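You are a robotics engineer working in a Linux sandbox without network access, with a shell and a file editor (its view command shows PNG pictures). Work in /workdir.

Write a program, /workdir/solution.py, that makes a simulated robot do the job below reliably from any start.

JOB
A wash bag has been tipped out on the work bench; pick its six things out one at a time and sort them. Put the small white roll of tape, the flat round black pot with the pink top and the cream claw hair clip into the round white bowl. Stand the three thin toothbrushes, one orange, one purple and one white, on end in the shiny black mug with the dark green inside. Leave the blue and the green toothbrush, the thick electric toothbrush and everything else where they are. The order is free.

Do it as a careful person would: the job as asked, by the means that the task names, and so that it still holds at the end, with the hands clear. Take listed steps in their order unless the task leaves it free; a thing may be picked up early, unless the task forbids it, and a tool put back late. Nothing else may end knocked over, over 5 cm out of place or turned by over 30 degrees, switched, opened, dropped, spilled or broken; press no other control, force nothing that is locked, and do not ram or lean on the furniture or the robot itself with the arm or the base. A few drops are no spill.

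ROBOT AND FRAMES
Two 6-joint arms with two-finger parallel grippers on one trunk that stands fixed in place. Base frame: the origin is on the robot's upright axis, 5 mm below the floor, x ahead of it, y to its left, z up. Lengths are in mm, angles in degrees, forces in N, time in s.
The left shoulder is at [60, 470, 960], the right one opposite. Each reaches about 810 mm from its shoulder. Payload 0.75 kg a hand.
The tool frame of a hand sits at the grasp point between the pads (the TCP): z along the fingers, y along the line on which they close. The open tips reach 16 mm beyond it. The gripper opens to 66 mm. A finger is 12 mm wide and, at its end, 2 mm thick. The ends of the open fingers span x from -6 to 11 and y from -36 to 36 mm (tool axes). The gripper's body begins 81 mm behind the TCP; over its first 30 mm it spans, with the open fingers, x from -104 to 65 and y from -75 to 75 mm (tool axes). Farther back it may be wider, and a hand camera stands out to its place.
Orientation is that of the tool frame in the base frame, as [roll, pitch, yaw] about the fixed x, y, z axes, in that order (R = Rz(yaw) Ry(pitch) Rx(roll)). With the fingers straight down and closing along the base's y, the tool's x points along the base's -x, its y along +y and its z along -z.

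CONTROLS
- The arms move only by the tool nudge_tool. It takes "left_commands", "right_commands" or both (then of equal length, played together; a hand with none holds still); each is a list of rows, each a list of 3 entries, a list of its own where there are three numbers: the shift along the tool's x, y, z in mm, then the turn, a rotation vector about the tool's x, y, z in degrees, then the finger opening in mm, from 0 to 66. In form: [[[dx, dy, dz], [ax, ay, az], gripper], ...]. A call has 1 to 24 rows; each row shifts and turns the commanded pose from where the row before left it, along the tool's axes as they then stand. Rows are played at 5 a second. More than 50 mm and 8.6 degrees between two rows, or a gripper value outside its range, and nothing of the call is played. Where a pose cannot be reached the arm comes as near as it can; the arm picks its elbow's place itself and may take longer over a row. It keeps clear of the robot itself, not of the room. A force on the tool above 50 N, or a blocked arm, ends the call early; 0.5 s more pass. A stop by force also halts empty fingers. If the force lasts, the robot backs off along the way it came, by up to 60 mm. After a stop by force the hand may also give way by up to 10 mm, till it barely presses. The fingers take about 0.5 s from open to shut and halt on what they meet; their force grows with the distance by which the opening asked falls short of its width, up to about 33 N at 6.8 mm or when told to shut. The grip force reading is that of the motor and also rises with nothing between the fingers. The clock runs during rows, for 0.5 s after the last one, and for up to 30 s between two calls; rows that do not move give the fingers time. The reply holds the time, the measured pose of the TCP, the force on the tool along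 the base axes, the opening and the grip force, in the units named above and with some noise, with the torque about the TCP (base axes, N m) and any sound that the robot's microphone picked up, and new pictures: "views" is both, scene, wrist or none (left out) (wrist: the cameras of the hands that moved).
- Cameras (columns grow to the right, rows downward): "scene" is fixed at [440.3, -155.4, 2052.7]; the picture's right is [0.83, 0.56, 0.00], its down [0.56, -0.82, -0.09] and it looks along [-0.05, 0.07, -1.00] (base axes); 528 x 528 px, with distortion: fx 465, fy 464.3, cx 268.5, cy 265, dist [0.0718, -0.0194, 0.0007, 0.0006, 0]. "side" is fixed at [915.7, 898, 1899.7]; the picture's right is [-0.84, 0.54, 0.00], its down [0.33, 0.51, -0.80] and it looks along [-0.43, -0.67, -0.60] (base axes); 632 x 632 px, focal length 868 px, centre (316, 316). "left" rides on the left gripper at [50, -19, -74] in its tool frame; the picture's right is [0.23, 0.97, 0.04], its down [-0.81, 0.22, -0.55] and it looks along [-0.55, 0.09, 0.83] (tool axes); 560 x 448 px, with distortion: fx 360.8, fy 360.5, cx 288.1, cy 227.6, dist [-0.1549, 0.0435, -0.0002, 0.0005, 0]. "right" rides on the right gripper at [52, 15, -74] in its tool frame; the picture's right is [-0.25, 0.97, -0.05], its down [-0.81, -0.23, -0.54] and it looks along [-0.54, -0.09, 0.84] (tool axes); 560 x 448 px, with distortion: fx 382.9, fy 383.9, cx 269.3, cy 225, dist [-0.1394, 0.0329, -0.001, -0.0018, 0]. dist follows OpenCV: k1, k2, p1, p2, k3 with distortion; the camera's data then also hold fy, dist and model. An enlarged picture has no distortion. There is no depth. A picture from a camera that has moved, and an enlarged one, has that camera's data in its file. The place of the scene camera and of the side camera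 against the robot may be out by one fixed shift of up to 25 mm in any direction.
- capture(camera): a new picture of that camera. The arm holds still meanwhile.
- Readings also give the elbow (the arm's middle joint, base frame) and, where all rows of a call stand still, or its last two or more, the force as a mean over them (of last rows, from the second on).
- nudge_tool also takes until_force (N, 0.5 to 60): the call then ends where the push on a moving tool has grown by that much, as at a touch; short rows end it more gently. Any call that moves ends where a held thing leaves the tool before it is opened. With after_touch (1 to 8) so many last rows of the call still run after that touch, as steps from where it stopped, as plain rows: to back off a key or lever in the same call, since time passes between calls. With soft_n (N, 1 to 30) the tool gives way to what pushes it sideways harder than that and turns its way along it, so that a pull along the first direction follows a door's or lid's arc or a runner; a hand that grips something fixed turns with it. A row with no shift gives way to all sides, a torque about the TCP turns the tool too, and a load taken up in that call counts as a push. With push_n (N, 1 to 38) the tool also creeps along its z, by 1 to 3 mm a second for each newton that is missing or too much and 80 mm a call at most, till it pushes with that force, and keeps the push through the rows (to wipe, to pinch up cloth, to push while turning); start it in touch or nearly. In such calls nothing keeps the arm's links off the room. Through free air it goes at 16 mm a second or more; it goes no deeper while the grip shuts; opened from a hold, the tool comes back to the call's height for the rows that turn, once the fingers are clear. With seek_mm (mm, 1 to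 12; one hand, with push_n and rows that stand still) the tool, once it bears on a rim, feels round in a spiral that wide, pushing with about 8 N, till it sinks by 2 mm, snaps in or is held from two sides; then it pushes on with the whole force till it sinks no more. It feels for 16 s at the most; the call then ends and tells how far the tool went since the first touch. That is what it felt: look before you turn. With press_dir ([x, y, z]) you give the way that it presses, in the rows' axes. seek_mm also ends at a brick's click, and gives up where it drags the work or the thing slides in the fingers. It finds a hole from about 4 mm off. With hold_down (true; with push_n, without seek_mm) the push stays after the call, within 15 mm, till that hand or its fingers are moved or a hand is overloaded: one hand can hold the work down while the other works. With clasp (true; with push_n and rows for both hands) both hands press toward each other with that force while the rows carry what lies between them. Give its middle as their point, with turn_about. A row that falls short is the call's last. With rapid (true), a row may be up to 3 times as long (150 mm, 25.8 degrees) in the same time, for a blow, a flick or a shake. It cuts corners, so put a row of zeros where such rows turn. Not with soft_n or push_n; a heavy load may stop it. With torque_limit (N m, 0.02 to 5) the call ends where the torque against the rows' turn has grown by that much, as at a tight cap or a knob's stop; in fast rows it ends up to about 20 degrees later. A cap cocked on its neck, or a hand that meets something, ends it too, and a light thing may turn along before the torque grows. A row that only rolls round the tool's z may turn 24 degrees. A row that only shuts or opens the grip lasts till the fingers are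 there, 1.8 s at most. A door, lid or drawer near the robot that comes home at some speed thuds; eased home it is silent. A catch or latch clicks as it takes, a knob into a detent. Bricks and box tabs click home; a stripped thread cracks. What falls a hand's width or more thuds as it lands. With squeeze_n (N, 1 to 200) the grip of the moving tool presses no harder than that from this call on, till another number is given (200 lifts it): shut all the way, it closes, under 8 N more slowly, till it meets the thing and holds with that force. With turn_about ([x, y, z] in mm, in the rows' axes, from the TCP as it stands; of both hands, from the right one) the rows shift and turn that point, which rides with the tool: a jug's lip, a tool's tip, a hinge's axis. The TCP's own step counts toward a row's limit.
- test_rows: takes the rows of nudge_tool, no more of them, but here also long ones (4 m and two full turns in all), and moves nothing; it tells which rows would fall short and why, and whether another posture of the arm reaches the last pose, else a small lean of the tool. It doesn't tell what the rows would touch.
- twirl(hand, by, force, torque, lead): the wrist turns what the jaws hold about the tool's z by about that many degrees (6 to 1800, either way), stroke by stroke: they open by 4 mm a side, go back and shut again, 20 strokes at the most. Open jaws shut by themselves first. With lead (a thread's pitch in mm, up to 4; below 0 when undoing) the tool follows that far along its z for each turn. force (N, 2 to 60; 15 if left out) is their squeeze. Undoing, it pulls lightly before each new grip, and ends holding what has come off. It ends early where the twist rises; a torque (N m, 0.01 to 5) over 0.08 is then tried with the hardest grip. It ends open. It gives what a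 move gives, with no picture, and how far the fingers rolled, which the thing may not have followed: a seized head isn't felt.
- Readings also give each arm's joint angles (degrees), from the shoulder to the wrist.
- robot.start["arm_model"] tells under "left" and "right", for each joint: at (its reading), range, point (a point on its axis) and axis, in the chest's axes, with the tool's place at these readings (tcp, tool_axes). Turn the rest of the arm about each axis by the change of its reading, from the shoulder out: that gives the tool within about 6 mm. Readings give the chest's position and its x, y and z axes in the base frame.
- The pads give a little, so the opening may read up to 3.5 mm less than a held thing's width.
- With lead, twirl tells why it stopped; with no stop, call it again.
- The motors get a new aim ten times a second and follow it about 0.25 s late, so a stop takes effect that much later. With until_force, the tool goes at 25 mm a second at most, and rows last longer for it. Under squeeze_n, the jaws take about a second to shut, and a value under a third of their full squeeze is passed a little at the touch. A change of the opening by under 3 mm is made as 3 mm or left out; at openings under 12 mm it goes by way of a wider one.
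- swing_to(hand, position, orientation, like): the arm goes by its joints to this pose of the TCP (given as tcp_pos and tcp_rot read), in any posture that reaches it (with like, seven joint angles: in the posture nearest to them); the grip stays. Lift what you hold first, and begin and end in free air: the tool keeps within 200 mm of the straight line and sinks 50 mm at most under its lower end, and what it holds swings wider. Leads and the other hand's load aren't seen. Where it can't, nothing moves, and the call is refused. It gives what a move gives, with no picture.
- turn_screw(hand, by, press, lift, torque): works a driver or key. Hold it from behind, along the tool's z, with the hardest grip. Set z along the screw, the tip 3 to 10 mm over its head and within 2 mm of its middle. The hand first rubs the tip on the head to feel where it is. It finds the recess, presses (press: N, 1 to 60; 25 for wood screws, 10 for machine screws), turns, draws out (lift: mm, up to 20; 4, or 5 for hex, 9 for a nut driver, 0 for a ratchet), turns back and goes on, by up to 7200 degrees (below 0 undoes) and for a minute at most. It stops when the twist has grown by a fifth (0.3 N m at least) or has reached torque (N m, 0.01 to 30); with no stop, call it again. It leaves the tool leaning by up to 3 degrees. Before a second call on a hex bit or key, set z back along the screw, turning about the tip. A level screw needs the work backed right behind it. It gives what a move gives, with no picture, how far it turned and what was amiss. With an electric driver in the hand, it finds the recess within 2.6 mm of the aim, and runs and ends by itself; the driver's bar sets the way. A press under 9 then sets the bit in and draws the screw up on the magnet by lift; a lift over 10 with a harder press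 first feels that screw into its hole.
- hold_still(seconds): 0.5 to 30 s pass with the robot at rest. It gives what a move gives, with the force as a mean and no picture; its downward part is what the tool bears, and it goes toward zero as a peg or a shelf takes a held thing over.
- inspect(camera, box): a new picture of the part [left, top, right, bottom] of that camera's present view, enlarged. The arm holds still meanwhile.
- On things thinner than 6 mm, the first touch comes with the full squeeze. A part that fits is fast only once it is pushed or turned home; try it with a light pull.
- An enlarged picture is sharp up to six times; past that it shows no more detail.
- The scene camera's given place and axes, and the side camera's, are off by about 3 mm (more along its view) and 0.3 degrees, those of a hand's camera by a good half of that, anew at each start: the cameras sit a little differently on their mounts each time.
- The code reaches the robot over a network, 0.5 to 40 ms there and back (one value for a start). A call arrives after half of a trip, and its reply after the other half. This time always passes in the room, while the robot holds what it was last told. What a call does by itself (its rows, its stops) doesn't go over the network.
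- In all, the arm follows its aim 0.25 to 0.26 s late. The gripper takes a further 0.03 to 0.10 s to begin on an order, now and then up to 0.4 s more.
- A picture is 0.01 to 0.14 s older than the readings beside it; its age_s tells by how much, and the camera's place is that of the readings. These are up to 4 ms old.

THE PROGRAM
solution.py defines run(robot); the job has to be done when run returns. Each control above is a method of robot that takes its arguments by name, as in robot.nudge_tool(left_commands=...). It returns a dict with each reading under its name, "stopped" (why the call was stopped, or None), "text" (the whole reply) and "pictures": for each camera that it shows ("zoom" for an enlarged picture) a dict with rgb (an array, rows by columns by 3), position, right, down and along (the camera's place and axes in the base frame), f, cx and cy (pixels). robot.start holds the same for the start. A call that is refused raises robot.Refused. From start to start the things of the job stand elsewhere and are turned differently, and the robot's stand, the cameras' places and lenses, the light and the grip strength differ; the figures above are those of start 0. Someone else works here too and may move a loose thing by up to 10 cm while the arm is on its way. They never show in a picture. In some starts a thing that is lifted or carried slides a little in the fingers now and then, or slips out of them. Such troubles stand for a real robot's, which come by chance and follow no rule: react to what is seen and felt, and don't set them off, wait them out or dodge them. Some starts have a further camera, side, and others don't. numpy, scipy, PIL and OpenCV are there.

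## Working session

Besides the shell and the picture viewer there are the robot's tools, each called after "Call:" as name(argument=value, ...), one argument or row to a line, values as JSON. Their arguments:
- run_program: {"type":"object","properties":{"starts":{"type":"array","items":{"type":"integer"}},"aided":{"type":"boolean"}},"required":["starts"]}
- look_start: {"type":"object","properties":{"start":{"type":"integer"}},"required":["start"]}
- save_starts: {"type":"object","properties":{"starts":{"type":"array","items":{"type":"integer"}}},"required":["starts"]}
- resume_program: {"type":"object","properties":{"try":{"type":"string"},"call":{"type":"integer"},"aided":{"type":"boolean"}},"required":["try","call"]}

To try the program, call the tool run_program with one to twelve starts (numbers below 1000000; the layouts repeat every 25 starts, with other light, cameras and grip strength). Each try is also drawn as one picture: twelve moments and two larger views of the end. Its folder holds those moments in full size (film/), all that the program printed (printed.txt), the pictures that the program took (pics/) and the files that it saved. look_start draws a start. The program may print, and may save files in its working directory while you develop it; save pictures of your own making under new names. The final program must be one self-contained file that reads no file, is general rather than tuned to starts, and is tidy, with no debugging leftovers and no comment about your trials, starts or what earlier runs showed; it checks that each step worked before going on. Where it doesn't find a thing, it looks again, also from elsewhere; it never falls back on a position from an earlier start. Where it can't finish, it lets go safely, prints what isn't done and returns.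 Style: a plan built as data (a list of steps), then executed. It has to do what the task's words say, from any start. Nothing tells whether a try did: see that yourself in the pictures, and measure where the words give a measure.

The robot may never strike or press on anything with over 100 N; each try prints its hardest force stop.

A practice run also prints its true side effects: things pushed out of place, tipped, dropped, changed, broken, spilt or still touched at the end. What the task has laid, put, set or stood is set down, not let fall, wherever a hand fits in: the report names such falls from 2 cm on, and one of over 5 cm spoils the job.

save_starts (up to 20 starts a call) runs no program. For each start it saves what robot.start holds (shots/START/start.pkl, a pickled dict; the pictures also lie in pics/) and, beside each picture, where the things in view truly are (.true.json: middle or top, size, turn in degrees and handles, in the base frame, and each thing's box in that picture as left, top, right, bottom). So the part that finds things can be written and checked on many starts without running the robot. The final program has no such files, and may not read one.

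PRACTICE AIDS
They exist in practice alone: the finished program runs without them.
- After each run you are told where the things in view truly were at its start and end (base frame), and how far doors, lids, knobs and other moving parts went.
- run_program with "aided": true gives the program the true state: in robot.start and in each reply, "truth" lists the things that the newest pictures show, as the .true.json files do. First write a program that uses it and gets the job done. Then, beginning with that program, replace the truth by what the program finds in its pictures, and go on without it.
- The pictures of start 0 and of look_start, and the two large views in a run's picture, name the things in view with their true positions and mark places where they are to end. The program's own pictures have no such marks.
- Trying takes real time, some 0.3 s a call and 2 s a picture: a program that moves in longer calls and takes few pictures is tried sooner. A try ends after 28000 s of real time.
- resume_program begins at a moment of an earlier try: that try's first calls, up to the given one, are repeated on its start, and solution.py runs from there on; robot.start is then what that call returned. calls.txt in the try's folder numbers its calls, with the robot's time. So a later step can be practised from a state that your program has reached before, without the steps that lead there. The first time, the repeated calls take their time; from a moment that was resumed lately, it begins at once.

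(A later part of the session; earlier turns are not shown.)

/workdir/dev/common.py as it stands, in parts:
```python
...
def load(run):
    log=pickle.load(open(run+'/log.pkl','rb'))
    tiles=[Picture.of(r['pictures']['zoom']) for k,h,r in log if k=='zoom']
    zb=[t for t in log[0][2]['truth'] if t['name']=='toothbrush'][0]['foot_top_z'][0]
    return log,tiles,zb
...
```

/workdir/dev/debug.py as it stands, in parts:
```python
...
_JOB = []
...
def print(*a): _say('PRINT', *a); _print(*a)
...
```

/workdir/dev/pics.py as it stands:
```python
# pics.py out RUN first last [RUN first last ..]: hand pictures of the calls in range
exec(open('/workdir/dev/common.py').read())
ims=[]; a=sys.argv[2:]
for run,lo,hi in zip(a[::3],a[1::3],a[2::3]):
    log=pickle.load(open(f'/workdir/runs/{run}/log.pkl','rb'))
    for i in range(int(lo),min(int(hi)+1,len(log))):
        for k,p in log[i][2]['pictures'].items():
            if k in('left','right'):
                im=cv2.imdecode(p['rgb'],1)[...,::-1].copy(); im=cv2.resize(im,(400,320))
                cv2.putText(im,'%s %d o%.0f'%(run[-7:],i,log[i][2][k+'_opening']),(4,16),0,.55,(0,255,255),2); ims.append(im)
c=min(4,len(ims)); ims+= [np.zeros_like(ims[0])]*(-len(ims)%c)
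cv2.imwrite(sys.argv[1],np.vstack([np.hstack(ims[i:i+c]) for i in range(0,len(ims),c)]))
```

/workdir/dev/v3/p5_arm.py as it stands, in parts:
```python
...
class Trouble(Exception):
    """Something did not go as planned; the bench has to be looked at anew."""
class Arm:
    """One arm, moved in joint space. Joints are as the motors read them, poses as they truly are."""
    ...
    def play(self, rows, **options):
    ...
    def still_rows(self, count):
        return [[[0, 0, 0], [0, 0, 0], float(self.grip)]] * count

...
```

Call:
run_program(
  starts=[218,214,223,207,104,16,101,12],
  aided=true,
)

```text
start 218: the program ran to its end; ended at 783 s after 579 calls; force stops 0; side effects: tooth mug tipped; tooth mug was pushed out of place; hair clip was dropped, not set down; hair clip was let fall 7 cm into its place; picture: runs/016_start218/film.png
truly, at the start (base frame, mm): tape roll middle [454.0, -17.0, 911.0], turned 96.0 degrees; washing bowl middle [434.0, 210.0, 923.0], turned -53.0 degrees; gel pot middle [342.0, -6.0, 902.0], turned -141.0 degrees; hair clip middle [338.0, -159.0, 913.0], turned -122.0 degrees; toothbrush middle [528.0, -86.0, 901.0], turned -69.0 degrees; tooth mug middle [542.0, -391.0, 946.0], turned 110.0 degrees; toothbrush middle [468.0, -49.0, 901.0], turned 98.0 degrees; toothbrush middle [431.0, -47.0, 901.0], turned 93.0 degrees; fifth hair clip jaw middle [327.0, -150.0, 912.0], turned to -0.0 degrees (shut 0.0, open 45.0); cleaning cloth middle [346.0, 557.0, 897.0], its own corners [[450.0, 500.0, 897.0], [404.0, 657.0, 897.0], [245.0, 613.0, 896.0], [292.0, 456.0, 897.0]], 100% lying open; water jug middle [577.0, 528.0, 956.0], turned 102.0 degrees; saline bottle cap middle [624.0, -156.0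, 1005.0], turned -118.0 degrees; folded glasses middle [371.0, 747.0, 915.0], turned -94.0 degrees; saline bottle middle [624.0, -156.0, 952.0], turned -118.0 degrees; comb middle [564.0, 340.0, 896.0], turned -75.0 degrees; scarf ring middle [529.0, 714.0, 902.0], turned 96.0 degrees
truly, at the end (base frame, mm): tape roll middle [427.0, 196.0, 906.0], turned -125.0 degrees; washing bowl middle [438.0, 212.0, 923.0], turned -52.0 degrees; gel pot middle [452.0, 227.0, 915.0], turned 146.0 degrees; hair clip middle [356.0, -119.0, 917.0], turned 128.0 degrees; toothbrush middle [528.0, -86.0, 901.0], turned -69.0 degrees; tooth mug middle [570.0, -476.0, 946.0], turned -177.0 degrees; toothbrush middle [470.0, -49.0, 901.0], turned 97.0 degrees; toothbrush middle [606.0, -513.0, 915.0], turned -27.0 degrees; cleaning cloth middle [346.0, 557.0, 897.0], its own corners [[450.0, 500.0, 897.0], [404.0, 657.0, 897.0], [245.0, 613.0, 896.0], [292.0, 456.0, 897.0]], 100% lying open; second monday morning lid middle [444.0, -783.0, 915.0], turned to -0.0 degrees (shut 0.0, open 115.0); second tuesday morning lid middle [449.0, -810.0, 915.0], turned to -0.0 degrees (shut 0.0, open 115.0); folded glasses middle [371.0, 747.0, 915.0], turned -94.0 degrees; second wednesday morning lid middle [454.0, -837.0, 915.0], turned to -0.0 degrees (shut 0.0, open 115.0); second thursday morning lid middle [459.0, -864.0, 915.0], turned to -0.0 degrees (shut 0.0, open 115.0); morning pill organiser middle [461.0, -864.0, 903.0], turned -80.0 degrees; second friday morning lid middle [463.0, -891.0, 915.0], turned to -0.0 degrees (shut 0.0, open 115.0)
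truly, parts that move: fifth hair clip jaw turns from 0 (shut) to 45 (open) degrees: -0 at the start, -0 to -0 on the way, -0 at the end; battery drawer slides from 0 (shut) to 345 (open) mm: 0 at the start, 0 to 0 on the way, 0 at the end; second monday morning lid turns from 0 (shut) to 115 (open) degrees: -0 at the start, -0 to -0 on the way, -0 at the end; second tuesday morning lid turns from 0 (shut) to 115 (open) degrees: -0 at the start, -0 to -0 on the way, -0 at the end; second wednesday morning lid turns from 0 (shut) to 115 (open) degrees: -0 at the start, -0 to -0 on the way, -0 at the end; battery tester slider slides from 0 (shut) to 15 (open) mm: -0 at the start, -0 to -0 on the way, -0 at the end; second thursday morning lid turns from 0 (shut) to 115 (open) degrees: -0 at the start, -0 to -0 on the way, -0 at the end; pill crusher lever turns from -75 (shut) to 0 (open) degrees: -75 at the start, -75 to -75 on the way, -75 at the end
INJECTED drop tape
the left arm fell short
INJECTED drop pot
INJECTED drop clip
the clip is not in sight
the right arm fell short
INJECTED drop oran
the orange toothbrush is not in sight
the mug is not in sight
the mug is not in sight
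the clip is not in sight
the orange toothbrush is not in sight
the mug is not in sight
the mug is not in sight
the clip is not in sight
the orange toothbrush is not in sight
the mug is not in sight
the mug is not in sight
not done: the clip is not in the bowl
not done: the orange toothbrush is not in the mug
not done: the purple toothbrush is not in the mug
not done: the white toothbrush is not in the mug

start 214: the program ran to its end; ended at 838 s after 589 calls; force stops 1, the hardest at 50 N; side effects: hair clip on the floor; warm bowl was pushed out of place; tooth mug was pushed out of place; toothbrush was dropped, not set down; picture: runs/016_start214/film.png
truly, at the start (base frame, mm): tape roll middle [470.0, 156.0, 923.0], turned 97.0 degrees; washing bowl middle [421.0, 363.0, 939.0], turned 105.0 degrees; gel pot middle [411.0, 157.0, 915.0], turned -173.0 degrees; hair clip middle [409.0, 71.0, 927.0], turned 82.0 degrees; toothbrush middle [520.0, 125.0, 912.0], turned 96.0 degrees; tooth mug middle [553.0, -86.0, 957.0], turned 92.0 degrees; toothbrush middle [490.0, 128.0, 912.0], turned 96.0 degrees; toothbrush middle [457.0, 128.0, 912.0], turned 97.0 degrees; second monday morning lid middle [467.0, -614.0, 926.0], turned to -0.0 degrees (shut 0.0, open 115.0); second tuesday morning lid middle [472.0, -642.0, 926.0], turned to -0.0 degrees (shut 0.0, open 115.0); fifth hair clip jaw middle [425.0, 67.0, 926.0], turned to -0.0 degrees (shut 0.0, open 45.0); second wednesday morning lid middle [478.0, -669.0, 926.0], turned to -0.0 degrees (shut 0.0, open 115.0); second thursday morning lid middle [483.0, -697.0, 926.0], turned to -0.0 degrees (shut 0.0, open 115.0); morning pill organiser middle [486.0, -696.0, 914.0],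 turned -79.0 degrees; second sunday morning lid middle [499.0, -780.0, 926.0], turned to -0.0 degrees (shut 0.0, open 115.0)
truly, at the end (base frame, mm): tape roll middle [461.0, 437.0, 918.0], turned -80.0 degrees; washing bowl middle [439.0, 421.0, 939.0], turned 101.0 degrees; gel pot middle [425.0, 404.0, 928.0], turned -139.0 degrees; hair clip middle [582.0, -174.0, 12.0], turned -87.0 degrees; toothbrush middle [591.0, -18.0, 988.0], turned 48.0 degrees; tooth mug middle [577.0, -35.0, 957.0], turned 101.0 degrees; toothbrush middle [466.0, 666.0, 914.0], turned 118.0 degrees; toothbrush middle [570.0, -58.0, 993.0], turned -72.0 degrees; second monday morning lid middle [467.0, -614.0, 926.0], turned to -0.0 degrees (shut 0.0, open 115.0); cleaning cloth middle [355.0, 732.0, 907.0], its own corners [[461.0, 676.0, 907.0], [413.0, 833.0, 907.0], [254.0, 788.0, 907.0], [302.0, 630.0, 908.0]], 100% lying open; second tuesday morning lid middle [472.0, -642.0, 926.0], turned to -0.0 degrees (shut 0.0, open 115.0); second wednesday morning lid middle [478.0, -669.0, 926.0], turned to -0.0 degrees (shut 0.0, open 115.0); second thursday morning lid middle [483.0, -697.0, 926.0], turned to -0.0 degrees (shut 0.0, open 115.0); morning pill organiser middle [486.0, -696.0, 914.0], turned -79.0 degrees; comb middle [519.0, 543.0, 906.0], turned -117.0 degrees; second friday morning lid middle [488.0, -724.0, 926.0], turned to -0.0 degrees (shut 0.0, open 115.0)
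truly, parts that move: second monday morning lid turns from 0 (shut) to 115 (open) degrees: -0 at the start, -0 to -0 on the way, -0 at the end; second tuesday morning lid turns from 0 (shut) to 115 (open) degrees: -0 at the start, -0 to -0 on the way, -0 at the end; fifth hair clip jaw turns from 0 (shut) to 45 (open) degrees: -0 at the start, -0 to -0 on the way, -0 at the end; second wednesday morning lid turns from 0 (shut) to 115 (open) degrees: -0 at the start, -0 to -0 on the way, -0 at the end; second thursday morning lid turns from 0 (shut) to 115 (open) degrees: -0 at the start, -0 to -0 on the way, -0 at the end; second sunday morning lid turns from 0 (shut) to 115 (open) degrees: -0 at the start, -0 to -0 on the way, -0 at the end; battery tester slider slides from 0 (shut) to 15 (open) mm: -0 at the start, -0 to -0 on the way, -0 at the end; pill crusher lever turns from -75 (shut) to 0 (open) degrees: -75 at the start, -75 to -75 on the way, -75 at the end
INJECTED drop tape
INJECTED drop clip
the clip is no longer where it was
the clip is not in sight
the fingers did not get down beside the orange toothbrush
INJECTED drop oran
the fingers did not get down beside the orange toothbrush
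the fingers did not get down beside the orange toothbrush
the fingers did not get down beside the purple toothbrush
INJECTED drop purp
the fingers did not get down beside the purple toothbrush
stopped in row 2 (left hand): the force on the tool passed its limit at 50 N (the readings are from after the stop); the commanded pose is now the measured one
the clip is not in sight
the clip is not in sight
not done: the clip is not in the bowl

start 223: the program ran to its end; ended at 1358 s after 1025 calls; force stops 0; side effects: toothbrush on the floor; toothbrush on the floor; toothbrush was dropped, not set down; bandage was dropped, not set down; toothbrush was dropped, not set down; tape roll was let fall 5 cm into its place; picture: runs/016_start223/film.png
truly, at the start (base frame, mm): tape roll middle [521.0, -112.0, 930.0], turned 18.0 degrees; washing bowl middle [445.0, 109.0, 939.0], turned -51.0 degrees; gel pot middle [455.0, -131.0, 917.0], turned -171.0 degrees; hair clip middle [372.0, -154.0, 928.0], turned 175.0 degrees; toothbrush middle [547.0, -151.0, 916.0], turned 81.0 degrees; tooth mug middle [496.0, -384.0, 961.0], turned -164.0 degrees; toothbrush middle [598.0, -167.0, 916.0], turned -87.0 degrees; toothbrush middle [495.0, -163.0, 916.0], turned 93.0 degrees; cleaning cloth middle [465.0, 461.0, 912.0], its own corners [[564.0, 392.0, 912.0], [535.0, 554.0, 912.0], [372.0, 528.0, 912.0], [401.0, 365.0, 912.0]], 100% lying open; fifth hair clip jaw middle [375.0, -140.0, 928.0], turned to -0.0 degrees (shut 0.0, open 45.0); folded glasses middle [511.0, 649.0, 930.0], turned -100.0 degrees
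truly, at the end (base frame, mm): tape roll middle [509.0, -41.0, 917.0], turned -41.0 degrees; washing bowl middle [433.0, 141.0, 939.0], turned -48.0 degrees; gel pot middle [427.0, 125.0, 921.0], turned -176.0 degrees; hair clip middle [589.0, 309.0, 920.0], turned 53.0 degrees; toothbrush middle [246.0, -258.0, 11.0], turned -93.0 degrees; tooth mug middle [495.0, -385.0, 961.0], turned -164.0 degrees; toothbrush middle [471.0, -391.0, 991.0], turned -164.0 degrees; toothbrush middle [649.0, -764.0, 11.0], turned -46.0 degrees; cleaning cloth middle [465.0, 461.0, 912.0], its own corners [[564.0, 392.0, 912.0], [535.0, 554.0, 912.0], [372.0, 528.0, 912.0], [401.0, 365.0, 912.0]], 100% lying open; folded glasses middle [511.0, 649.0, 930.0], turned -100.0 degrees; second monday morning lid middle [417.0, -886.0, 931.0], turned to -0.0 degrees (shut 0.0, open 115.0)
truly, parts that move: fifth hair clip jaw turns from 0 (shut) to 45 (open) degrees: -0 at the start, -0 to 4.6 on the way, -0 at the end; second monday morning lid turns from 0 (shut) to 115 (open) degrees: -0 at the start, -0 to -0 on the way, -0 at the end; battery tester slider slides from 0 (shut) to 15 (open) mm: -0 at the start, -0 to -0 on the way, -0 at the end; pill crusher lever turns from -75 (shut) to 0 (open) degrees: -75 at the start, -75 to -75 on the way, -75 at the end; dental drawer slides from 0 (shut) to 348 (open) mm: 0 at the start, 0 to 0 on the way, 0 at the end; tablet drawer slides from 0 (shut) to 348 (open) mm: 0 at the start, 0 to 0 on the way, 0 at the end; battery drawer slides from 0 (shut) to 348 (open) mm: 0 at the start, 0 to 0 on the way, 0 at the end
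INJECTED drop tape
the tape is no longer where it was
the fingers did not close on the tape
the tape is no longer where it was
the right arm fell short
the pot is no longer where it was
INJECTED drop pot
INJECTED drop clip
the clip is no longer where it was
the bowl is no longer where it was
INJECTED drop oran
the fingers did not close on the orange toothbrush
the fingers did not close on the orange toothbrush
the fingers did not close on the orange toothbrush
the fingers did not close on the orange toothbrush
INJECTED drop whit
the fingers did not close on the white toothbrush
the fingers did not close on the white toothbrush
the fingers did not close on the white toothbrush
the fingers did not close on the white toothbrush
the fingers did not close on the tape
the fingers did not close on the tape
the fingers did not close on the tape
the tape is no longer where it was
the fingers did not close on the tape
the fingers did not close on the orange toothbrush
the fingers did not close on the orange toothbrush
the fingers did not close on the orange toothbrush
the orange toothbrush is not in sight
the fingers did not close on the white toothbrush
the fingers did not close on the white toothbrush
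the fingers did not close on the white toothbrush
the fingers did not close on the white toothbrush
the fingers did not close on the white toothbrush
the fingers did not close on the tape
the fingers did not close on the tape
the fingers did not close on the tape
the orange toothbrush is not in sight
the fingers did not close on the white toothbrush
the white toothbrush is not in sight
not done: the orange toothbrush is not in the mug
not done: the white toothbrush is not in the mug

start 207: the program ran to its end; ended at 484 s after 413 calls; force stops 0; side effects: none; picture: runs/016_start207/film.png
truly, at the start (base frame, mm): tape roll middle [470.0, -87.0, 904.0], turned 93.0 degrees; washing bowl middle [398.0, 242.0, 918.0], turned -116.0 degrees; gel pot middle [341.0, -36.0, 895.0], turned 164.0 degrees; hair clip middle [371.0, -209.0, 906.0], turned 88.0 degrees; toothbrush middle [542.0, -88.0, 894.0], turned 113.0 degrees; tooth mug middle [530.0, -423.0, 938.0], turned 180.0 degrees; toothbrush middle [487.0, -109.0, 894.0], turned 94.0 degrees; toothbrush middle [455.0, -116.0, 894.0], turned 91.0 degrees; fifth hair clip jaw middle [386.0, -211.0, 906.0], turned to -0.0 degrees (shut 0.0, open 45.0); cleaning cloth middle [392.0, 485.0, 889.0], its own corners [[492.0, 423.0, 889.0], [455.0, 580.0, 889.0], [296.0, 545.0, 889.0], [334.0, 387.0, 890.0]], 100% lying open; water jug middle [568.0, 505.0, 949.0], turned 53.0 degrees; folded glasses middle [426.0, 671.0, 907.0], turned -97.0 degrees; saline bottle cap middle [638.0, -265.0, 1000.0], turned -42.0 degrees; saline bottle middle [639.0, -265.0, 946.0], turned -42.0 degrees; scarf ring middle [581.0, 629.0, 894.0], turned 93.0 degrees; comb middle [566.0, 282.0, 888.0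], turned -120.0 degrees
truly, at the end (base frame, mm): tape roll middle [390.0, 245.0, 904.0], turned 6.0 degrees; washing bowl middle [413.0, 255.0, 918.0], turned -124.0 degrees; gel pot middle [435.0, 266.0, 906.0], turned 104.0 degrees; hair clip middle [398.0, 275.0, 924.0], turned 145.0 degrees; toothbrush middle [513.0, -449.0, 976.0], turned -98.0 degrees; tooth mug middle [530.0, -423.0, 938.0], turned 180.0 degrees; toothbrush middle [550.0, -430.0, 972.0], turned -45.0 degrees; toothbrush middle [538.0, -447.0, 973.0], turned -108.0 degrees; folded glasses middle [426.0, 671.0, 907.0], turned -97.0 degrees; cleaning cloth middle [392.0, 485.0, 889.0], its own corners [[492.0, 423.0, 889.0], [455.0, 580.0, 889.0], [296.0, 545.0, 889.0], [334.0, 387.0, 890.0]], 100% lying open; water jug middle [568.0, 505.0, 949.0], turned 53.0 degrees; scarf ring middle [581.0, 629.0, 894.0], turned 93.0 degrees; fifth hair clip jaw middle [406.0, 287.0, 927.0], turned to -0.0 degrees (shut 0.0, open 45.0); trinket dish middle [601.0, 681.0, 896.0], turned -87.0 degrees; scarf ring middle [626.0, 684.0, 894.0], turned 93.0 degrees
truly, parts that move: fifth hair clip jaw turns from 0 (shut) to 45 (open) degrees: -0 at the start, -0 to 45 on the way, -0 at the end; pill crusher lever turns from -75 (shut) to 0 (open) degrees: -75 at the start, -75 to -75 on the way, -75 at the end; battery tester slider slides from 0 (shut) to 14 (open) mm: -0 at the start, -0 to -0 on the way, -0 at the end; dental drawer slides from 0 (shut) to 341 (open) mm: -0 at the start, -0 to -0 on the way, -0 at the end; second monday morning lid turns from 0 (shut) to 115 (open) degrees: -0 at the start, -0 to -0 on the way, -0 at the end; tablet drawer slides from 0 (shut) to 341 (open) mm: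 0 at the start, 0 to 0 on the way, 0 at the end; second tuesday morning lid turns from 0 (shut) to 115 (open) degrees: -0 at the start, -0 to -0 on the way, -0 at the end
INJECTED drop pot
INJECTED drop whit
the right arm fell short

start 104: the program ran to its end; ended at 357 s after 244 calls; force stops 0; side effects: none; picture: runs/016_start104/film.png
truly, at the start (base frame, mm): tape roll middle [435.0, -23.0, 849.0], turned 84.0 degrees; washing bowl middle [422.0, 193.0, 864.0], turned -24.0 degrees; gel pot middle [349.0, 20.0, 842.0], turned -164.0 degrees; hair clip middle [375.0, -202.0, 852.0], turned -162.0 degrees; toothbrush middle [492.0, -89.0, 840.0], turned 79.0 degrees; tooth mug middle [452.0, -303.0, 881.0], turned 176.0 degrees; toothbrush middle [449.0, -42.0, 840.0], turned 84.0 degrees; toothbrush middle [414.0, -51.0, 840.0], turned 85.0 degrees; fifth hair clip jaw middle [373.0, -188.0, 852.0], turned to -0.0 degrees (shut 0.0, open 45.0); saline bottle cap middle [580.0, -182.0, 938.0], turned -154.0 degrees; saline bottle middle [580.0, -182.0, 887.0], turned -154.0 degrees; rechargeable battery middle [568.0, 118.0, 843.0], turned -82.0 degrees; rechargeable battery middle [594.0, 121.0, 843.0], turned -82.0 degrees; battery tester middle [610.0, -34.0, 847.0], turned -94.0 degrees; battery tray middle [606.0, 123.0, 840.0], turned -82.0 degrees; rechargeable battery middle [620.0, 125.0, 843.0], turned -82.0 degrees
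truly, at the end (base frame, mm): tape roll middle [408.0, 215.0, 845.0], turned -114.0 degrees; washing bowl middle [421.0, 195.0, 864.0], turned -24.0 degrees; gel pot middle [425.0, 175.0, 854.0], turned -166.0 degrees; hair clip middle [407.0, 167.0, 885.0], turned -126.0 degrees; toothbrush middle [460.0, -321.0, 914.0], turned -102.0 degrees; tooth mug middle [454.0, -302.0, 881.0], turned 175.0 degrees; toothbrush middle [436.0, -318.0, 911.0], turned -107.0 degrees; toothbrush middle [451.0, -321.0, 910.0], turned -107.0 degrees; second monday morning lid middle [279.0, -718.0, 852.0], turned to -0.0 degrees (shut 0.0, open 115.0); second tuesday morning lid middle [279.0, -743.0, 852.0], turned to -0.0 degrees (shut 0.0, open 115.0); second wednesday morning lid middle [278.0, -769.0, 852.0], turned to -0.0 degrees (shut 0.0, open 115.0); cleaning cloth middle [446.0, 520.0, 836.0], its own corners [[530.0, 448.0, 836.0], [518.0, 600.0, 836.0], [366.0, 590.0, 835.0], [378.0, 438.0, 836.0]], 100% lying open; second thursday morning lid middle [277.0, -795.0, 852.0], turned to -0.0 degrees (shut 0.0, open 115.0); morning pill organiser middle [280.0, -795.0, 842.0], turned -92.0 degrees; tablet middle [492.0, -529.0, 839.0], turned -139.0 degrees; second friday morning lid middle [276.0, -820.0, 852.0], turned to -0.0 degrees (shut 0.0, open 115.0)
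truly, parts that move: fifth hair clip jaw turns from 0 (shut) to 45 (open) degrees: -0 at the start, -0 to -0 on the way, -0 at the end; pill crusher lever turns from -75 (shut) to 0 (open) degrees: -75 at the start, -75 to -75 on the way, -75 at the end; second monday morning lid turns from 0 (shut) to 115 (open) degrees: -0 at the start, -0 to -0 on the way, -0 at the end; second tuesday morning lid turns from 0 (shut) to 115 (open) degrees: -0 at the start, -0 to -0 on the way, -0 at the end; second wednesday morning lid turns from 0 (shut) to 115 (open) degrees: -0 at the start, -0 to -0 on the way, -0 at the end; second thursday morning lid turns from 0 (shut) to 115 (open) degrees: -0 at the start, -0 to -0 on the way, -0 at the end; second friday morning lid turns from 0 (shut) to 115 (open) degrees: -0 at the start, -0 to -0 on the way, -0 at the end; battery tester slider slides from 0 (shut) to 14 (open) mm: -0 at the start, -0 to -0 on the way, -0 at the end
INJECTED drop oran
the right arm fell short
the white toothbrush is no longer where it was

start 16: the program ran to its end; ended at 1037 s after 715 calls; force stops 1, the hardest at 50 N; side effects: toothbrush was dropped, not set down; toothbrush was dropped, not set down; picture: runs/016_start16/film.png
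truly, at the start (base frame, mm): tape roll middle [497.0, -105.0, 926.0], turned 88.0 degrees; washing bowl middle [492.0, 242.0, 940.0], turned -169.0 degrees; gel pot middle [380.0, -18.0, 917.0], turned -24.0 degrees; hair clip middle [388.0, -178.0, 929.0], turned 163.0 degrees; toothbrush middle [553.0, -136.0, 916.0], turned 91.0 degrees; tooth mug middle [442.0, -387.0, 960.0], turned 137.0 degrees; toothbrush middle [510.0, -122.0, 916.0], turned 87.0 degrees; toothbrush middle [476.0, -119.0, 916.0], turned 87.0 degrees; fifth hair clip jaw middle [394.0, -164.0, 928.0], turned to -0.0 degrees (shut 0.0, open 45.0); cleaning cloth middle [476.0, 479.0, 911.0], its own corners [[571.0, 406.0, 911.0], [548.0, 569.0, 911.0], [385.0, 549.0, 911.0], [408.0, 386.0, 912.0]], 100% lying open; folded glasses middle [529.0, 663.0, 930.0], turned -102.0 degrees; water jug middle [676.0, 475.0, 971.0], turned 124.0 degrees; battery tester slider middle [647.0, -214.0, 938.0], slid to -0.0 (shut 0.0, open 15.0)
truly, at the end (base frame, mm): tape roll middle [511.0, 228.0, 921.0], turned 120.0 degrees; washing bowl middle [492.0, 242.0, 940.0], turned -169.0 degrees; gel pot middle [472.0, 233.0, 932.0], turned -95.0 degrees; hair clip middle [502.0, 265.0, 943.0], turned -126.0 degrees; toothbrush middle [457.0, -388.0, 994.0], turned 95.0 degrees; tooth mug middle [455.0, -408.0, 960.0], turned 132.0 degrees; toothbrush middle [167.0, -27.0, 54.0], turned -88.0 degrees; toothbrush middle [438.0, -392.0, 996.0], turned 105.0 degrees; cleaning cloth middle [476.0, 479.0, 911.0], its own corners [[571.0, 406.0, 911.0], [548.0, 569.0, 911.0], [385.0, 549.0, 911.0], [408.0, 386.0, 912.0]], 100% lying open; folded glasses middle [529.0, 663.0, 930.0], turned -102.0 degrees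; second monday morning lid middle [372.0, -860.0, 929.0], turned to -0.0 degrees (shut 0.0, open 115.0); tablet middle [572.0, -645.0, 915.0], turned -111.0 degrees; tablet middle [585.0, -613.0, 915.0], turned -111.0 degrees; tablet middle [597.0, -582.0, 915.0], turned -111.0 degrees; tablet dish middle [601.0, -620.0, 914.0], turned -111.0 degrees; fifth hair clip jaw middle [511.0, 268.0, 955.0], turned to -0.0 degrees (shut 0.0, open 45.0)
truly, parts that move: fifth hair clip jaw turns from 0 (shut) to 45 (open) degrees: -0 at the start, -0 to 37.3 on the way, -0 at the end; battery tester slider slides from 0 (shut) to 15 (open) mm: -0 at the start, -0 to -0 on the way, -0 at the end; pill crusher lever turns from -75 (shut) to 0 (open) degrees: -75 at the start, -75 to -75 on the way, -75 at the end; dental drawer slides from 0 (shut) to 345 (open) mm: 0 at the start, 0 to 0 on the way, 0 at the end; battery drawer slides from 0 (shut) to 345 (open) mm: 0 at the start, 0 to 0 on the way, 0 at the end; tablet drawer slides from 0 (shut) to 345 (open) mm: 0 at the start, 0 to 0 on the way, 0 at the end; second monday morning lid turns from 0 (shut) to 115 (open) degrees: -0 at the start, -0 to -0 on the way, -0 at the end; second tuesday morning lid turns from 0 (shut) to 115 (open) degrees: -0 at the start, -0 to -0 on the way, -0 at the end
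INJECTED drop clip
INJECTED drop oran
the fingers did not close on the orange toothbrush
stopped in row 2 (right hand): the force on the tool passed its limit at 50 N (the readings are from after the stop); the commanded pose is now the measured one
the purple toothbrush is not in sight
the fingers did not get down beside the white toothbrush
the fingers did not get down beside the white toothbrush
the fingers did not get down beside the white toothbrush
the fingers did not get down beside the white toothbrush
the fingers did not get down beside the white toothbrush
INJECTED drop purp
the fingers did not close on the purple toothbrush
the fingers did not close on the purple toothbrush
the fingers did not close on the purple toothbrush
the fingers did not close on the purple toothbrush
the fingers did not get down beside the white toothbrush
the fingers did not get down beside the white toothbrush
the fingers did not close on the white toothbrush
the fingers did not close on the white toothbrush
the fingers did not close on the white toothbrush
the purple toothbrush is not in sight
the fingers did not close on the white toothbrush
the fingers did not get down beside the white toothbrush
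the right arm fell short
not done: the purple toothbrush is not in the mug

start 101: the program ran to its end; ended at 409 s after 273 calls; force stops 0; side effects: hair clip was let fall 3 cm into its place; picture: runs/016_start101/film.png
truly, at the start (base frame, mm): tape roll middle [454.0, 72.0, 830.0], turned 104.0 degrees; washing bowl middle [384.0, 279.0, 845.0], turned 65.0 degrees; gel pot middle [344.0, -12.0, 825.0], turned 69.0 degrees; hair clip middle [348.0, -78.0, 835.0], turned 7.0 degrees; toothbrush middle [594.0, -14.0, 824.0], turned -2.0 degrees; tooth mug middle [504.0, -154.0, 865.0], turned 127.0 degrees; toothbrush middle [478.0, 68.0, 824.0], turned 95.0 degrees; toothbrush middle [428.0, 59.0, 824.0], turned 111.0 degrees; fifth hair clip jaw middle [347.0, -91.0, 835.0], turned to -0.0 degrees (shut 0.0, open 45.0); battery tester middle [562.0, 78.0, 831.0], turned -80.0 degrees; saline bottle cap middle [638.0, -94.0, 908.0], turned -64.0 degrees; battery tester slider middle [585.0, 48.0, 844.0], slid to -0.0 (shut 0.0, open 13.0); saline bottle middle [638.0, -94.0, 865.0], turned -64.0 degrees
truly, at the end (base frame, mm): tape roll middle [400.0, 282.0, 829.0], turned -175.0 degrees; washing bowl middle [381.0, 280.0, 845.0], turned 63.0 degrees; gel pot middle [363.0, 288.0, 837.0], turned -44.0 degrees; hair clip middle [390.0, 262.0, 854.0], turned 36.0 degrees; toothbrush middle [521.0, -174.0, 901.0], turned 3.0 degrees; tooth mug middle [504.0, -153.0, 865.0], turned 126.0 degrees; toothbrush middle [505.0, -131.0, 897.0], turned 53.0 degrees; toothbrush middle [522.0, -141.0, 894.0], turned 61.0 degrees; second monday morning lid middle [409.0, -604.0, 837.0], turned to -0.0 degrees (shut 0.0, open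 115.0); cleaning cloth middle [377.0, 604.0, 820.0], its own corners [[469.0, 548.0, 820.0], [434.0, 691.0, 820.0], [289.0, 659.0, 820.0], [325.0, 515.0, 821.0]], 100% lying open; second tuesday morning lid middle [413.0, -630.0, 837.0], turned to -0.0 degrees (shut 0.0, open 115.0); second wednesday morning lid middle [416.0, -656.0, 837.0], turned to -0.0 degrees (shut 0.0, open 115.0); second thursday morning lid middle [420.0, -682.0, 837.0], turned to -0.0 degrees (shut 0.0, open 115.0); second friday morning lid middle [423.0, -708.0, 837.0], turned to -0.0 degrees (shut 0.0, open 115.0); morning pill organiser middle [423.0, -681.0, 827.0], turned -82.0 degrees; second saturday morning lid middle [427.0, -734.0, 837.0], turned to -0.0 degrees (shut 0.0, open 115.0)
truly, parts that move: fifth hair clip jaw turns from 0 (shut) to 45 (open) degrees: -0 at the start, -0 to 1.5 on the way, -0 at the end; battery tester slider slides from 0 (shut) to 13 (open) mm: -0 at the start, -0 to -0 on the way, -0 at the end; second monday morning lid turns from 0 (shut) to 115 (open) degrees: -0 at the start, -0 to -0 on the way, -0 at the end; second tuesday morning lid turns from 0 (shut) to 115 (open) degrees: -0 at the start, -0 to -0 on the way, -0 at the end; second wednesday morning lid turns from 0 (shut) to 115 (open) degrees: -0 at the start, -0 to -0 on the way, -0 at the end; second thursday morning lid turns from 0 (shut) to 115 (open) degrees: -0 at the start, -0 to -0 on the way, -0 at the end; second friday morning lid turns from 0 (shut) to 115 (open) degrees: -0 at the start, -0 to -0 on the way, -0 at the end; second saturday morning lid turns from 0 (shut) to 115 (open) degrees: -0 at the start, -0 to -0 on the way, -0 at the end
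INJECTED drop pot
INJECTED drop purp
the left arm fell short

start 12: the program ran to its end; ended at 483 s after 355 calls; force stops 0; side effects: none; picture: runs/016_start12/film.png
truly, at the start (base frame, mm): tape roll middle [496.0, 53.0, 920.0], turned 96.0 degrees; washing bowl middle [434.0, 267.0, 937.0], turned 83.0 degrees; gel pot middle [418.0, 63.0, 912.0], turned -179.0 degrees; hair clip middle [414.0, -42.0, 924.0], turned 77.0 degrees; toothbrush middle [529.0, 32.0, 910.0], turned 97.0 degrees; tooth mug middle [537.0, -179.0, 955.0], turned 89.0 degrees; toothbrush middle [496.0, 29.0, 910.0], turned 96.0 degrees; toothbrush middle [458.0, 36.0, 910.0], turned 94.0 degrees; second monday morning lid middle [461.0, -712.0, 924.0], turned to -0.0 degrees (shut 0.0, open 115.0); fifth hair clip jaw middle [430.0, -48.0, 924.0], turned to -0.0 degrees (shut 0.0, open 45.0); second tuesday morning lid middle [466.0, -740.0, 924.0], turned to -0.0 degrees (shut 0.0, open 115.0); second wednesday morning lid middle [471.0, -768.0, 924.0], turned to -0.0 degrees (shut 0.0, open 115.0); rechargeable battery middle [611.0, 205.0, 914.0], turned -84.0 degrees; second thursday morning lid middle [476.0, -796.0, 924.0], turned to -0.0 degrees (shut 0.0, open 115.0); rechargeable battery middle [640.0, 208.0, 914.0], turned -84.0 degrees; morning pill organiser middle [479.0, -795.0, 912.0], turned -80.0 degrees
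truly, at the end (base frame, mm): tape roll middle [461.0, 266.0, 915.0], turned 126.0 degrees; washing bowl middle [435.0, 265.0, 937.0], turned 83.0 degrees; gel pot middle [463.0, 265.0, 934.0], turned 179.0 degrees; hair clip middle [415.0, 267.0, 937.0], turned 27.0 degrees; toothbrush middle [560.0, -187.0, 990.0], turned 13.0 degrees; tooth mug middle [537.0, -180.0, 955.0], turned 89.0 degrees; toothbrush middle [549.0, -158.0, 990.0], turned 26.0 degrees; toothbrush middle [558.0, -176.0, 986.0], turned 18.0 degrees; cleaning cloth middle [360.0, 635.0, 905.0], its own corners [[466.0, 577.0, 905.0], [419.0, 736.0, 905.0], [259.0, 691.0, 905.0], [306.0, 533.0, 906.0]], 100% lying open; second monday morning lid middle [461.0, -712.0, 924.0], turned to -0.0 degrees (shut 0.0, open 115.0); second tuesday morning lid middle [466.0, -740.0, 924.0], turned to -0.0 degrees (shut 0.0, open 115.0); second wednesday morning lid middle [471.0, -768.0, 924.0], turned to -0.0 degrees (shut 0.0, open 115.0); fifth hair clip jaw middle [404.0, 279.0, 941.0], turned to -0.0 degrees (shut 0.0, open 45.0); morning pill organiser middle [479.0, -795.0, 912.0], turned -80.0 degrees
truly, parts that move: second monday morning lid turns from 0 (shut) to 115 (open) degrees: -0 at the start, -0 to -0 on the way, -0 at the end; fifth hair clip jaw turns from 0 (shut) to 45 (open) degrees: -0 at the start, -0 to -0 on the way, -0 at the end; second tuesday morning lid turns from 0 (shut) to 115 (open) degrees: -0 at the start, -0 to -0 on the way, -0 at the end; second wednesday morning lid turns from 0 (shut) to 115 (open) degrees: -0 at the start, -0 to -0 on the way, -0 at the end; second thursday morning lid turns from 0 (shut) to 115 (open) degrees: -0 at the start, -0 to -0 on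 the way, -0 at the end; second friday morning lid turns from 0 (shut) to 115 (open) degrees: -0 at the start, -0 to -0 on the way, -0 at the end; pill crusher lever turns from -75 (shut) to 0 (open) degrees: -75 at the start, -75 to -75 on the way, -75 at the end; battery tester slider slides from 0 (shut) to 15 (open) mm: -0 at the start, -0 to -0 on the way, -0 at the end
INJECTED drop clip
the left arm fell short
INJECTED drop oran
the left arm fell short
INJECTED drop whit
the left arm fell short
```

```bash
cd /workdir; for s in 12 101 104; do grep -B3 -A1 "fell short" runs/016_start$s/debug.txt | cut -c1-170 | head -5; done; python3 - <<'E'
import pickle,glob
for d in sorted(glob.glob('/workdir/runs/016*')):
    log=pickle.load(open(d+'/log.pkl','rb'))
    for i,(n,k,r) in enumerate(log):
        if 'out of reach' in r['text']:
            s='left' if 'left_commands' in k else 'right'
            print(d[-8:],i,len(k[s+'_commands']),[l[:150] for l in r['text'].splitlines() if 'out of reach' in l],log[i-1][2].get(s+'_joint angles'),r[s+'_joint angles'])
E
```

```text
[92 133s] SOUND heard: thud
[94 138s] PRINT INJECTED drop clip
[95 139s]   grip 0 -> 0.0
[96 142s] PRINT the left arm fell short
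[105 144s]   new_area bowl 0
[162 251s] SOUND heard: thud
[164 253s] PRINT INJECTED drop purp
[165 254s]   grip 0 -> 0.0
[166 257s] PRINT the left arm fell short
[173 260s] view 2.5s bowl[384,271,0]/6 mug[509,-166,0]/2 purp[493,-22,0]/75 whit[599,-25,0]/-2 tape*[385,272,4]/0 pot*[375,280,20]/0 clip*[403,253,27]/5 oran*[525,-147,71
[110 171s]   grip 0 -> 11.1
[115 179s] PRINT INJECTED drop oran
[116 180s]   grip 0 -> 0.0
[117 183s] PRINT the right arm fell short
[124 186s] view 1.7s bowl[419,191,0]/13 mug[449,-315,0]/6 oran[428,-149,0]/59 purp[444,-50,0]/87 whit[497,-99,0]/75 tape*[403,205,4]/0 pot*[420,174,14]/2 clip*[402,174,37
start101 166 21 ['left hand out of reach, approached as far as the arm can: row 10 (row 10: the arm is stretched; short by 24.0 mm and 2.0 degrees)'] [45.3, 24.7, 0.0, 63.0, 20.4, 60.7, 71.4] [11.3, 40.8, 0.0, 13.0, 20.7, 103.1, 35.4]
start104 117 21 ['right hand out of reach, approached as far as the arm can: row 15 (row 15: joint 5 at its end (1 is at the shoulder); short by 18.0 mm and 2.0 degrees'] [51.1, 32.8, 0.0, 62.4, -20.7, 96.0, 37.5] [63.9, -52.6, 0.0, 110.5, -7.9, 125.5, 100.3]
_start12 96 20 ['left hand out of reach, approached as far as the arm can: row 13 (row 13: joint 5 at its end (1 is at the shoulder); short by 37.0 mm and 6.0 degrees)'] [43.3, 25.6, 0.0, 52.6, 18.5, 81.2, -6.7] [9.1, -17.2, 0.0, 71.1, 4.2, 125.6, 17.8]
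_start12 282 9 ['left hand out of reach, approached as far as the arm can: row 2 (row 2: the arm is stretched; short by 7.0 mm and 2.0 degrees)'] [35.6, 57.1, 0.0, 26.4, 19.5, 84.2, -65.0] [35.7, 62.4, 0.0, 13.8, 19.0, 91.2, -65.9]
_start12 289 21 ['left hand out of reach, approached as far as the arm can: row 20 (row 20: joint 5 at its end (1 is at the shoulder); short by 18.0 mm and 4.0 degrees)'] [40.9, 40.5, 0.0, 14.8, 6.0, 87.4, -39.1] [-67.4, -47.7, 0.0, 101.4, 16.6, 125.6, -24.0]
_start16 652 24 ['right hand out of reach, approached as far as the arm can: row 21 (row 21: joint 5 at its end (1 is at the shoulder); short by 9.0 mm and 2.0 degrees)'] [54.6, 23.1, 0.0, 89.5, -32.6, 83.6, 137.1] [-104.3, -35.5, 0.0, 97.0, 39.6, 125.4, -47.7]
start207 334 22 ['right hand out of reach, approached as far as the arm can: row 3 (row 3: joint 5 at its end (1 is at the shoulder); short by 31.0 mm and 8.0 degrees)'] None [-149.0, -59.9, 0.0, 129.7, 1.3, 125.4, -101.7]
start218 45 21 ['left hand out of reach, approached as far as the arm can: row 6 (row 6: the arm is stretched; short by 31.0 mm and 3.0 degrees)'] [43.6, 35.0, 0.0, 44.1, 8.6, 81.0, 111.5] [27.6, 39.3, 0.0, 16.3, 7.3, 104.0, 83.9]
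start218 211 9 ['right hand out of reach, approached as far as the arm can: row 4 (row 4: the arm is stretched; short by 8.0 mm and 2.0 degrees)'] [51.9, 51.2, 0.0, 36.7, -2.3, 87.4, -58.3] [54.5, 61.0, 0.0, 14.8, -2.6, 98.5, -64.0]
start223 110 1 ['right hand out of reach, approached as far as the arm can: row 1 (row 1: the arm is stretched; short by 9.0 mm and 3.0 degrees)'] [50.8, 54.5, 0.0, 26.0, -18.6, 92.1, -82.9] [50.8, 59.8, 0.0, 14.1, -17.7, 98.2, -82.3]
```

```bash
cd /workdir && cat dev/t22.py; grep -E "MOVE|PRINT|view|new_area" runs/016_start223/debug.txt | sed 's/ toothbrush//; s/ grasp.*goal/ goal/; s/  */ /g' | cut -c1-200 | head -34
```

```text
# t22.py RUN call [RUN call..]: bench view with logged things at a survey
exec(open('/workdir/dev/common.py').read())
def mk(d): return Thing(d[0],SHAPES[d[0]][d[1]],d[2],d[3])
ims=[]; a=sys.argv[1:]
for run,c in zip(a[::2],a[1::2]):
    log=loadlog(run); i,rs=min(surveys(log),key=lambda s:abs(s[0]-int(c)))
    r=[r for n,k,r in log[i-1:] if 'things' in r][0]
    v=BenchView([Picture.of(r['pictures']['zoom']) for r in rs],r['level']); im=bgr(v)
    for x in map(mk,r['things']):
        cs,_=cv2.findContours(covered(v,[x]).astype(np.uint8),0,1); cv2.drawContours(im,cs,-1,(0,255,0),1)
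    ims.append(im[40:480,60:1060])
cv2.imwrite('/tmp/a.png',np.vstack(ims))
[25 38s] view 4.4s bowl[437,105,0]/3 mug[489,-392,0]/-30 pot[447,-137,0]/3 oran[487,-167,0]/93 purp[591,-175,0]/-87 whit[540,-156,0]/81 clip[364,-154,0]/-6 tape~[514,-117,0]/18
[25 38s] MOVE tape right relay cost 4.6 0.9s goal [405. -20. 919.]
[41 68s] PRINT INJECTED drop tape
[53 76s] new_area bowl 0
[53 76s] view 0.7s bowl[437,105,0]/4 mug[489,-392,0]/-30 pot[447,-137,0]/3 oran[488,-167,0]/93 purp[591,-175,0]/-87 whit[540,-156,0]/81 clip[364,-154,0]/-6 tape~[492,-51,0]/144
[53 76s] MOVE tape left final cost 8.3 0.6s goal [453. 105. 924.]
[56 86s] PRINT the tape is no longer where it was
[67 94s] new_area bowl 0
[67 94s] view 0.6s bowl[437,105,0]/4 mug[489,-392,0]/-30 pot[447,-137,0]/3 oran[488,-167,0]/93 purp[591,-175,0]/-87 whit[540,-156,0]/81 clip[364,-154,0]/-6 tape~[494,-52,0]/139
[67 94s] MOVE tape left final cost 10.1 0.7s goal [453. 105. 924.]
[77 111s] PRINT the fingers did not close on the tape
[87 117s] new_area bowl 0
[87 117s] view 0.7s bowl[437,105,0]/4 mug[489,-392,0]/-30 pot[447,-137,0]/4 oran[485,-175,0]/97 purp[591,-175,0]/-87 whit[540,-156,0]/81 clip[364,-154,0]/-6 tape~[485,-60,0]/136
[87 117s] MOVE tape left final cost 8.9 0.7s goal [448. 94. 924.]
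[90 126s] PRINT the tape is no longer where it was
[101 132s] new_area bowl 0
[101 132s] view 0.6s bowl[437,105,0]/4 mug[489,-392,0]/-30 pot[447,-137,0]/6 oran[485,-175,0]/97 purp[591,-174,0]/-87 whit[540,-157,0]/81 clip[364,-154,0]/-6 tape~[486,-61,0]/-41
[101 132s] MOVE tape right relay cost 7.9 0.9s goal [405. -20. 919.]
[110 146s] PRINT the right arm fell short
[121 152s] new_area bowl 0
[121 152s] view 0.6s bowl[437,105,0]/4 mug[489,-392,0]/-30 pot[447,-137,0]/6 oran[485,-175,0]/97 purp[591,-174,0]/-87 whit[540,-157,0]/81 clip[364,-154,0]/-6 tape~[486,-61,0]/143
[121 152s] MOVE pot right relay cost 7.7 1.8s goal [405. -60. 919.]
[124 164s] PRINT the pot is no longer where it was
[135 172s] view 0.6s bowl[437,105,0]/4 mug[489,-392,0]/-30 pot[433,-171,0]/45 oran[485,-175,0]/97 purp[591,-174,0]/-87 whit[540,-157,0]/81 clip[364,-154,0]/-6 tape~[485,-60,0]/-41
[135 172s] MOVE pot right relay cost 7.5 1.9s goal [405. -60. 919.]
[147 190s] PRINT INJECTED drop pot
[158 194s] view 0.7s bowl[437,105,0]/4 mug[489,-392,0]/-30 pot[433,-171,0]/45 oran[485,-175,0]/97 purp[591,-174,0]/-87 whit[540,-157,0]/81 clip[364,-154,0]/-6 tape~[484,-60,0]/-37
[158 194s] MOVE pot right relay cost 7.5 2.0s goal [405. -60. 919.]
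[185 231s] view 0.6s bowl[437,105,0]/4 mug[489,-392,0]/-30 pot[403,-59,0]/-86 oran[485,-175,0]/97 purp[591,-174,0]/-87 whit[540,-157,0]/81 clip[364,-154,0]/-6 tape~[487,-61,0]/-36
[185 231s] MOVE pot left final cost 4.0 1.5s goal [437. 130. 939.]
[216 268s] new_area bowl 5729
[216 268s] view 0.8s bowl[437,112,0]/6 mug[489,-392,0]/-30 oran[485,-175,0]/97 purp[591,-174,0]/-87 whit[540,-157,0]/81 clip[364,-154,0]/-6 tape~[487,-62,0]/136 pot*[437,131,4]/0
[216 268s] MOVE clip right final cost 3.8 1.2s goal [428. 122. 943.]
[229 293s] PRINT INJECTED drop clip
```

```bash
cd /workdir && cat > dev/inject.py <<'E'

# ---- practice only: drop things on purpose to exercise the recovery
_follow = Arm.follow; _DROPPED = {}
def _inj(s, w, pace=1.0):
    c = _JOB[0].carrying
    if c and pace == 0.8 and c.thing.name not in _DROPPED:
        rng = np.random.default_rng(int(abs(c.thing.place).sum() * 1000))
        _DROPPED[c.thing.name] = 1
        if rng.random() < 0.6:
            f = rng.uniform(-0.3, 0.4)
            if f > 0: _follow(s, [w[0], w[0] + f * (w[1] - w[0])], pace)
            s.play([[[0, 0, 0], [0, 0, 0], min(66, s.opening + 20)]] * 2); s.play(s.still_rows(2))
            _follow(s, [s.joints]); raise Trouble('INJ ' + c.thing.name[:4])
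    return _follow(s, w, pace)
Arm.follow = _inj
E
sed -i 's/ims.append(im\[40:480,60:1060\])/ims.append(im[90:470,200:1000])/' dev/t22.py; OMP_NUM_THREADS=1 python3 dev/t22.py 016_start223 25 016_start223 53; OMP_NUM_THREADS=1 python3 dev/pics.py /tmp/b.png 016_start223 26 30 016_start223 54 57; python3 - <<'E'
import cv2,numpy as np
a=cv2.imread('/tmp/a.png');b=cv2.imread('/tmp/b.png'); b=np.vstack([b[:,:400],b[:,400:800]]); b=cv2.resize(b,(475,760)); cv2.imwrite('/tmp/a.png',np.hstack([a,b]))
E
```

```text
(no output)
```

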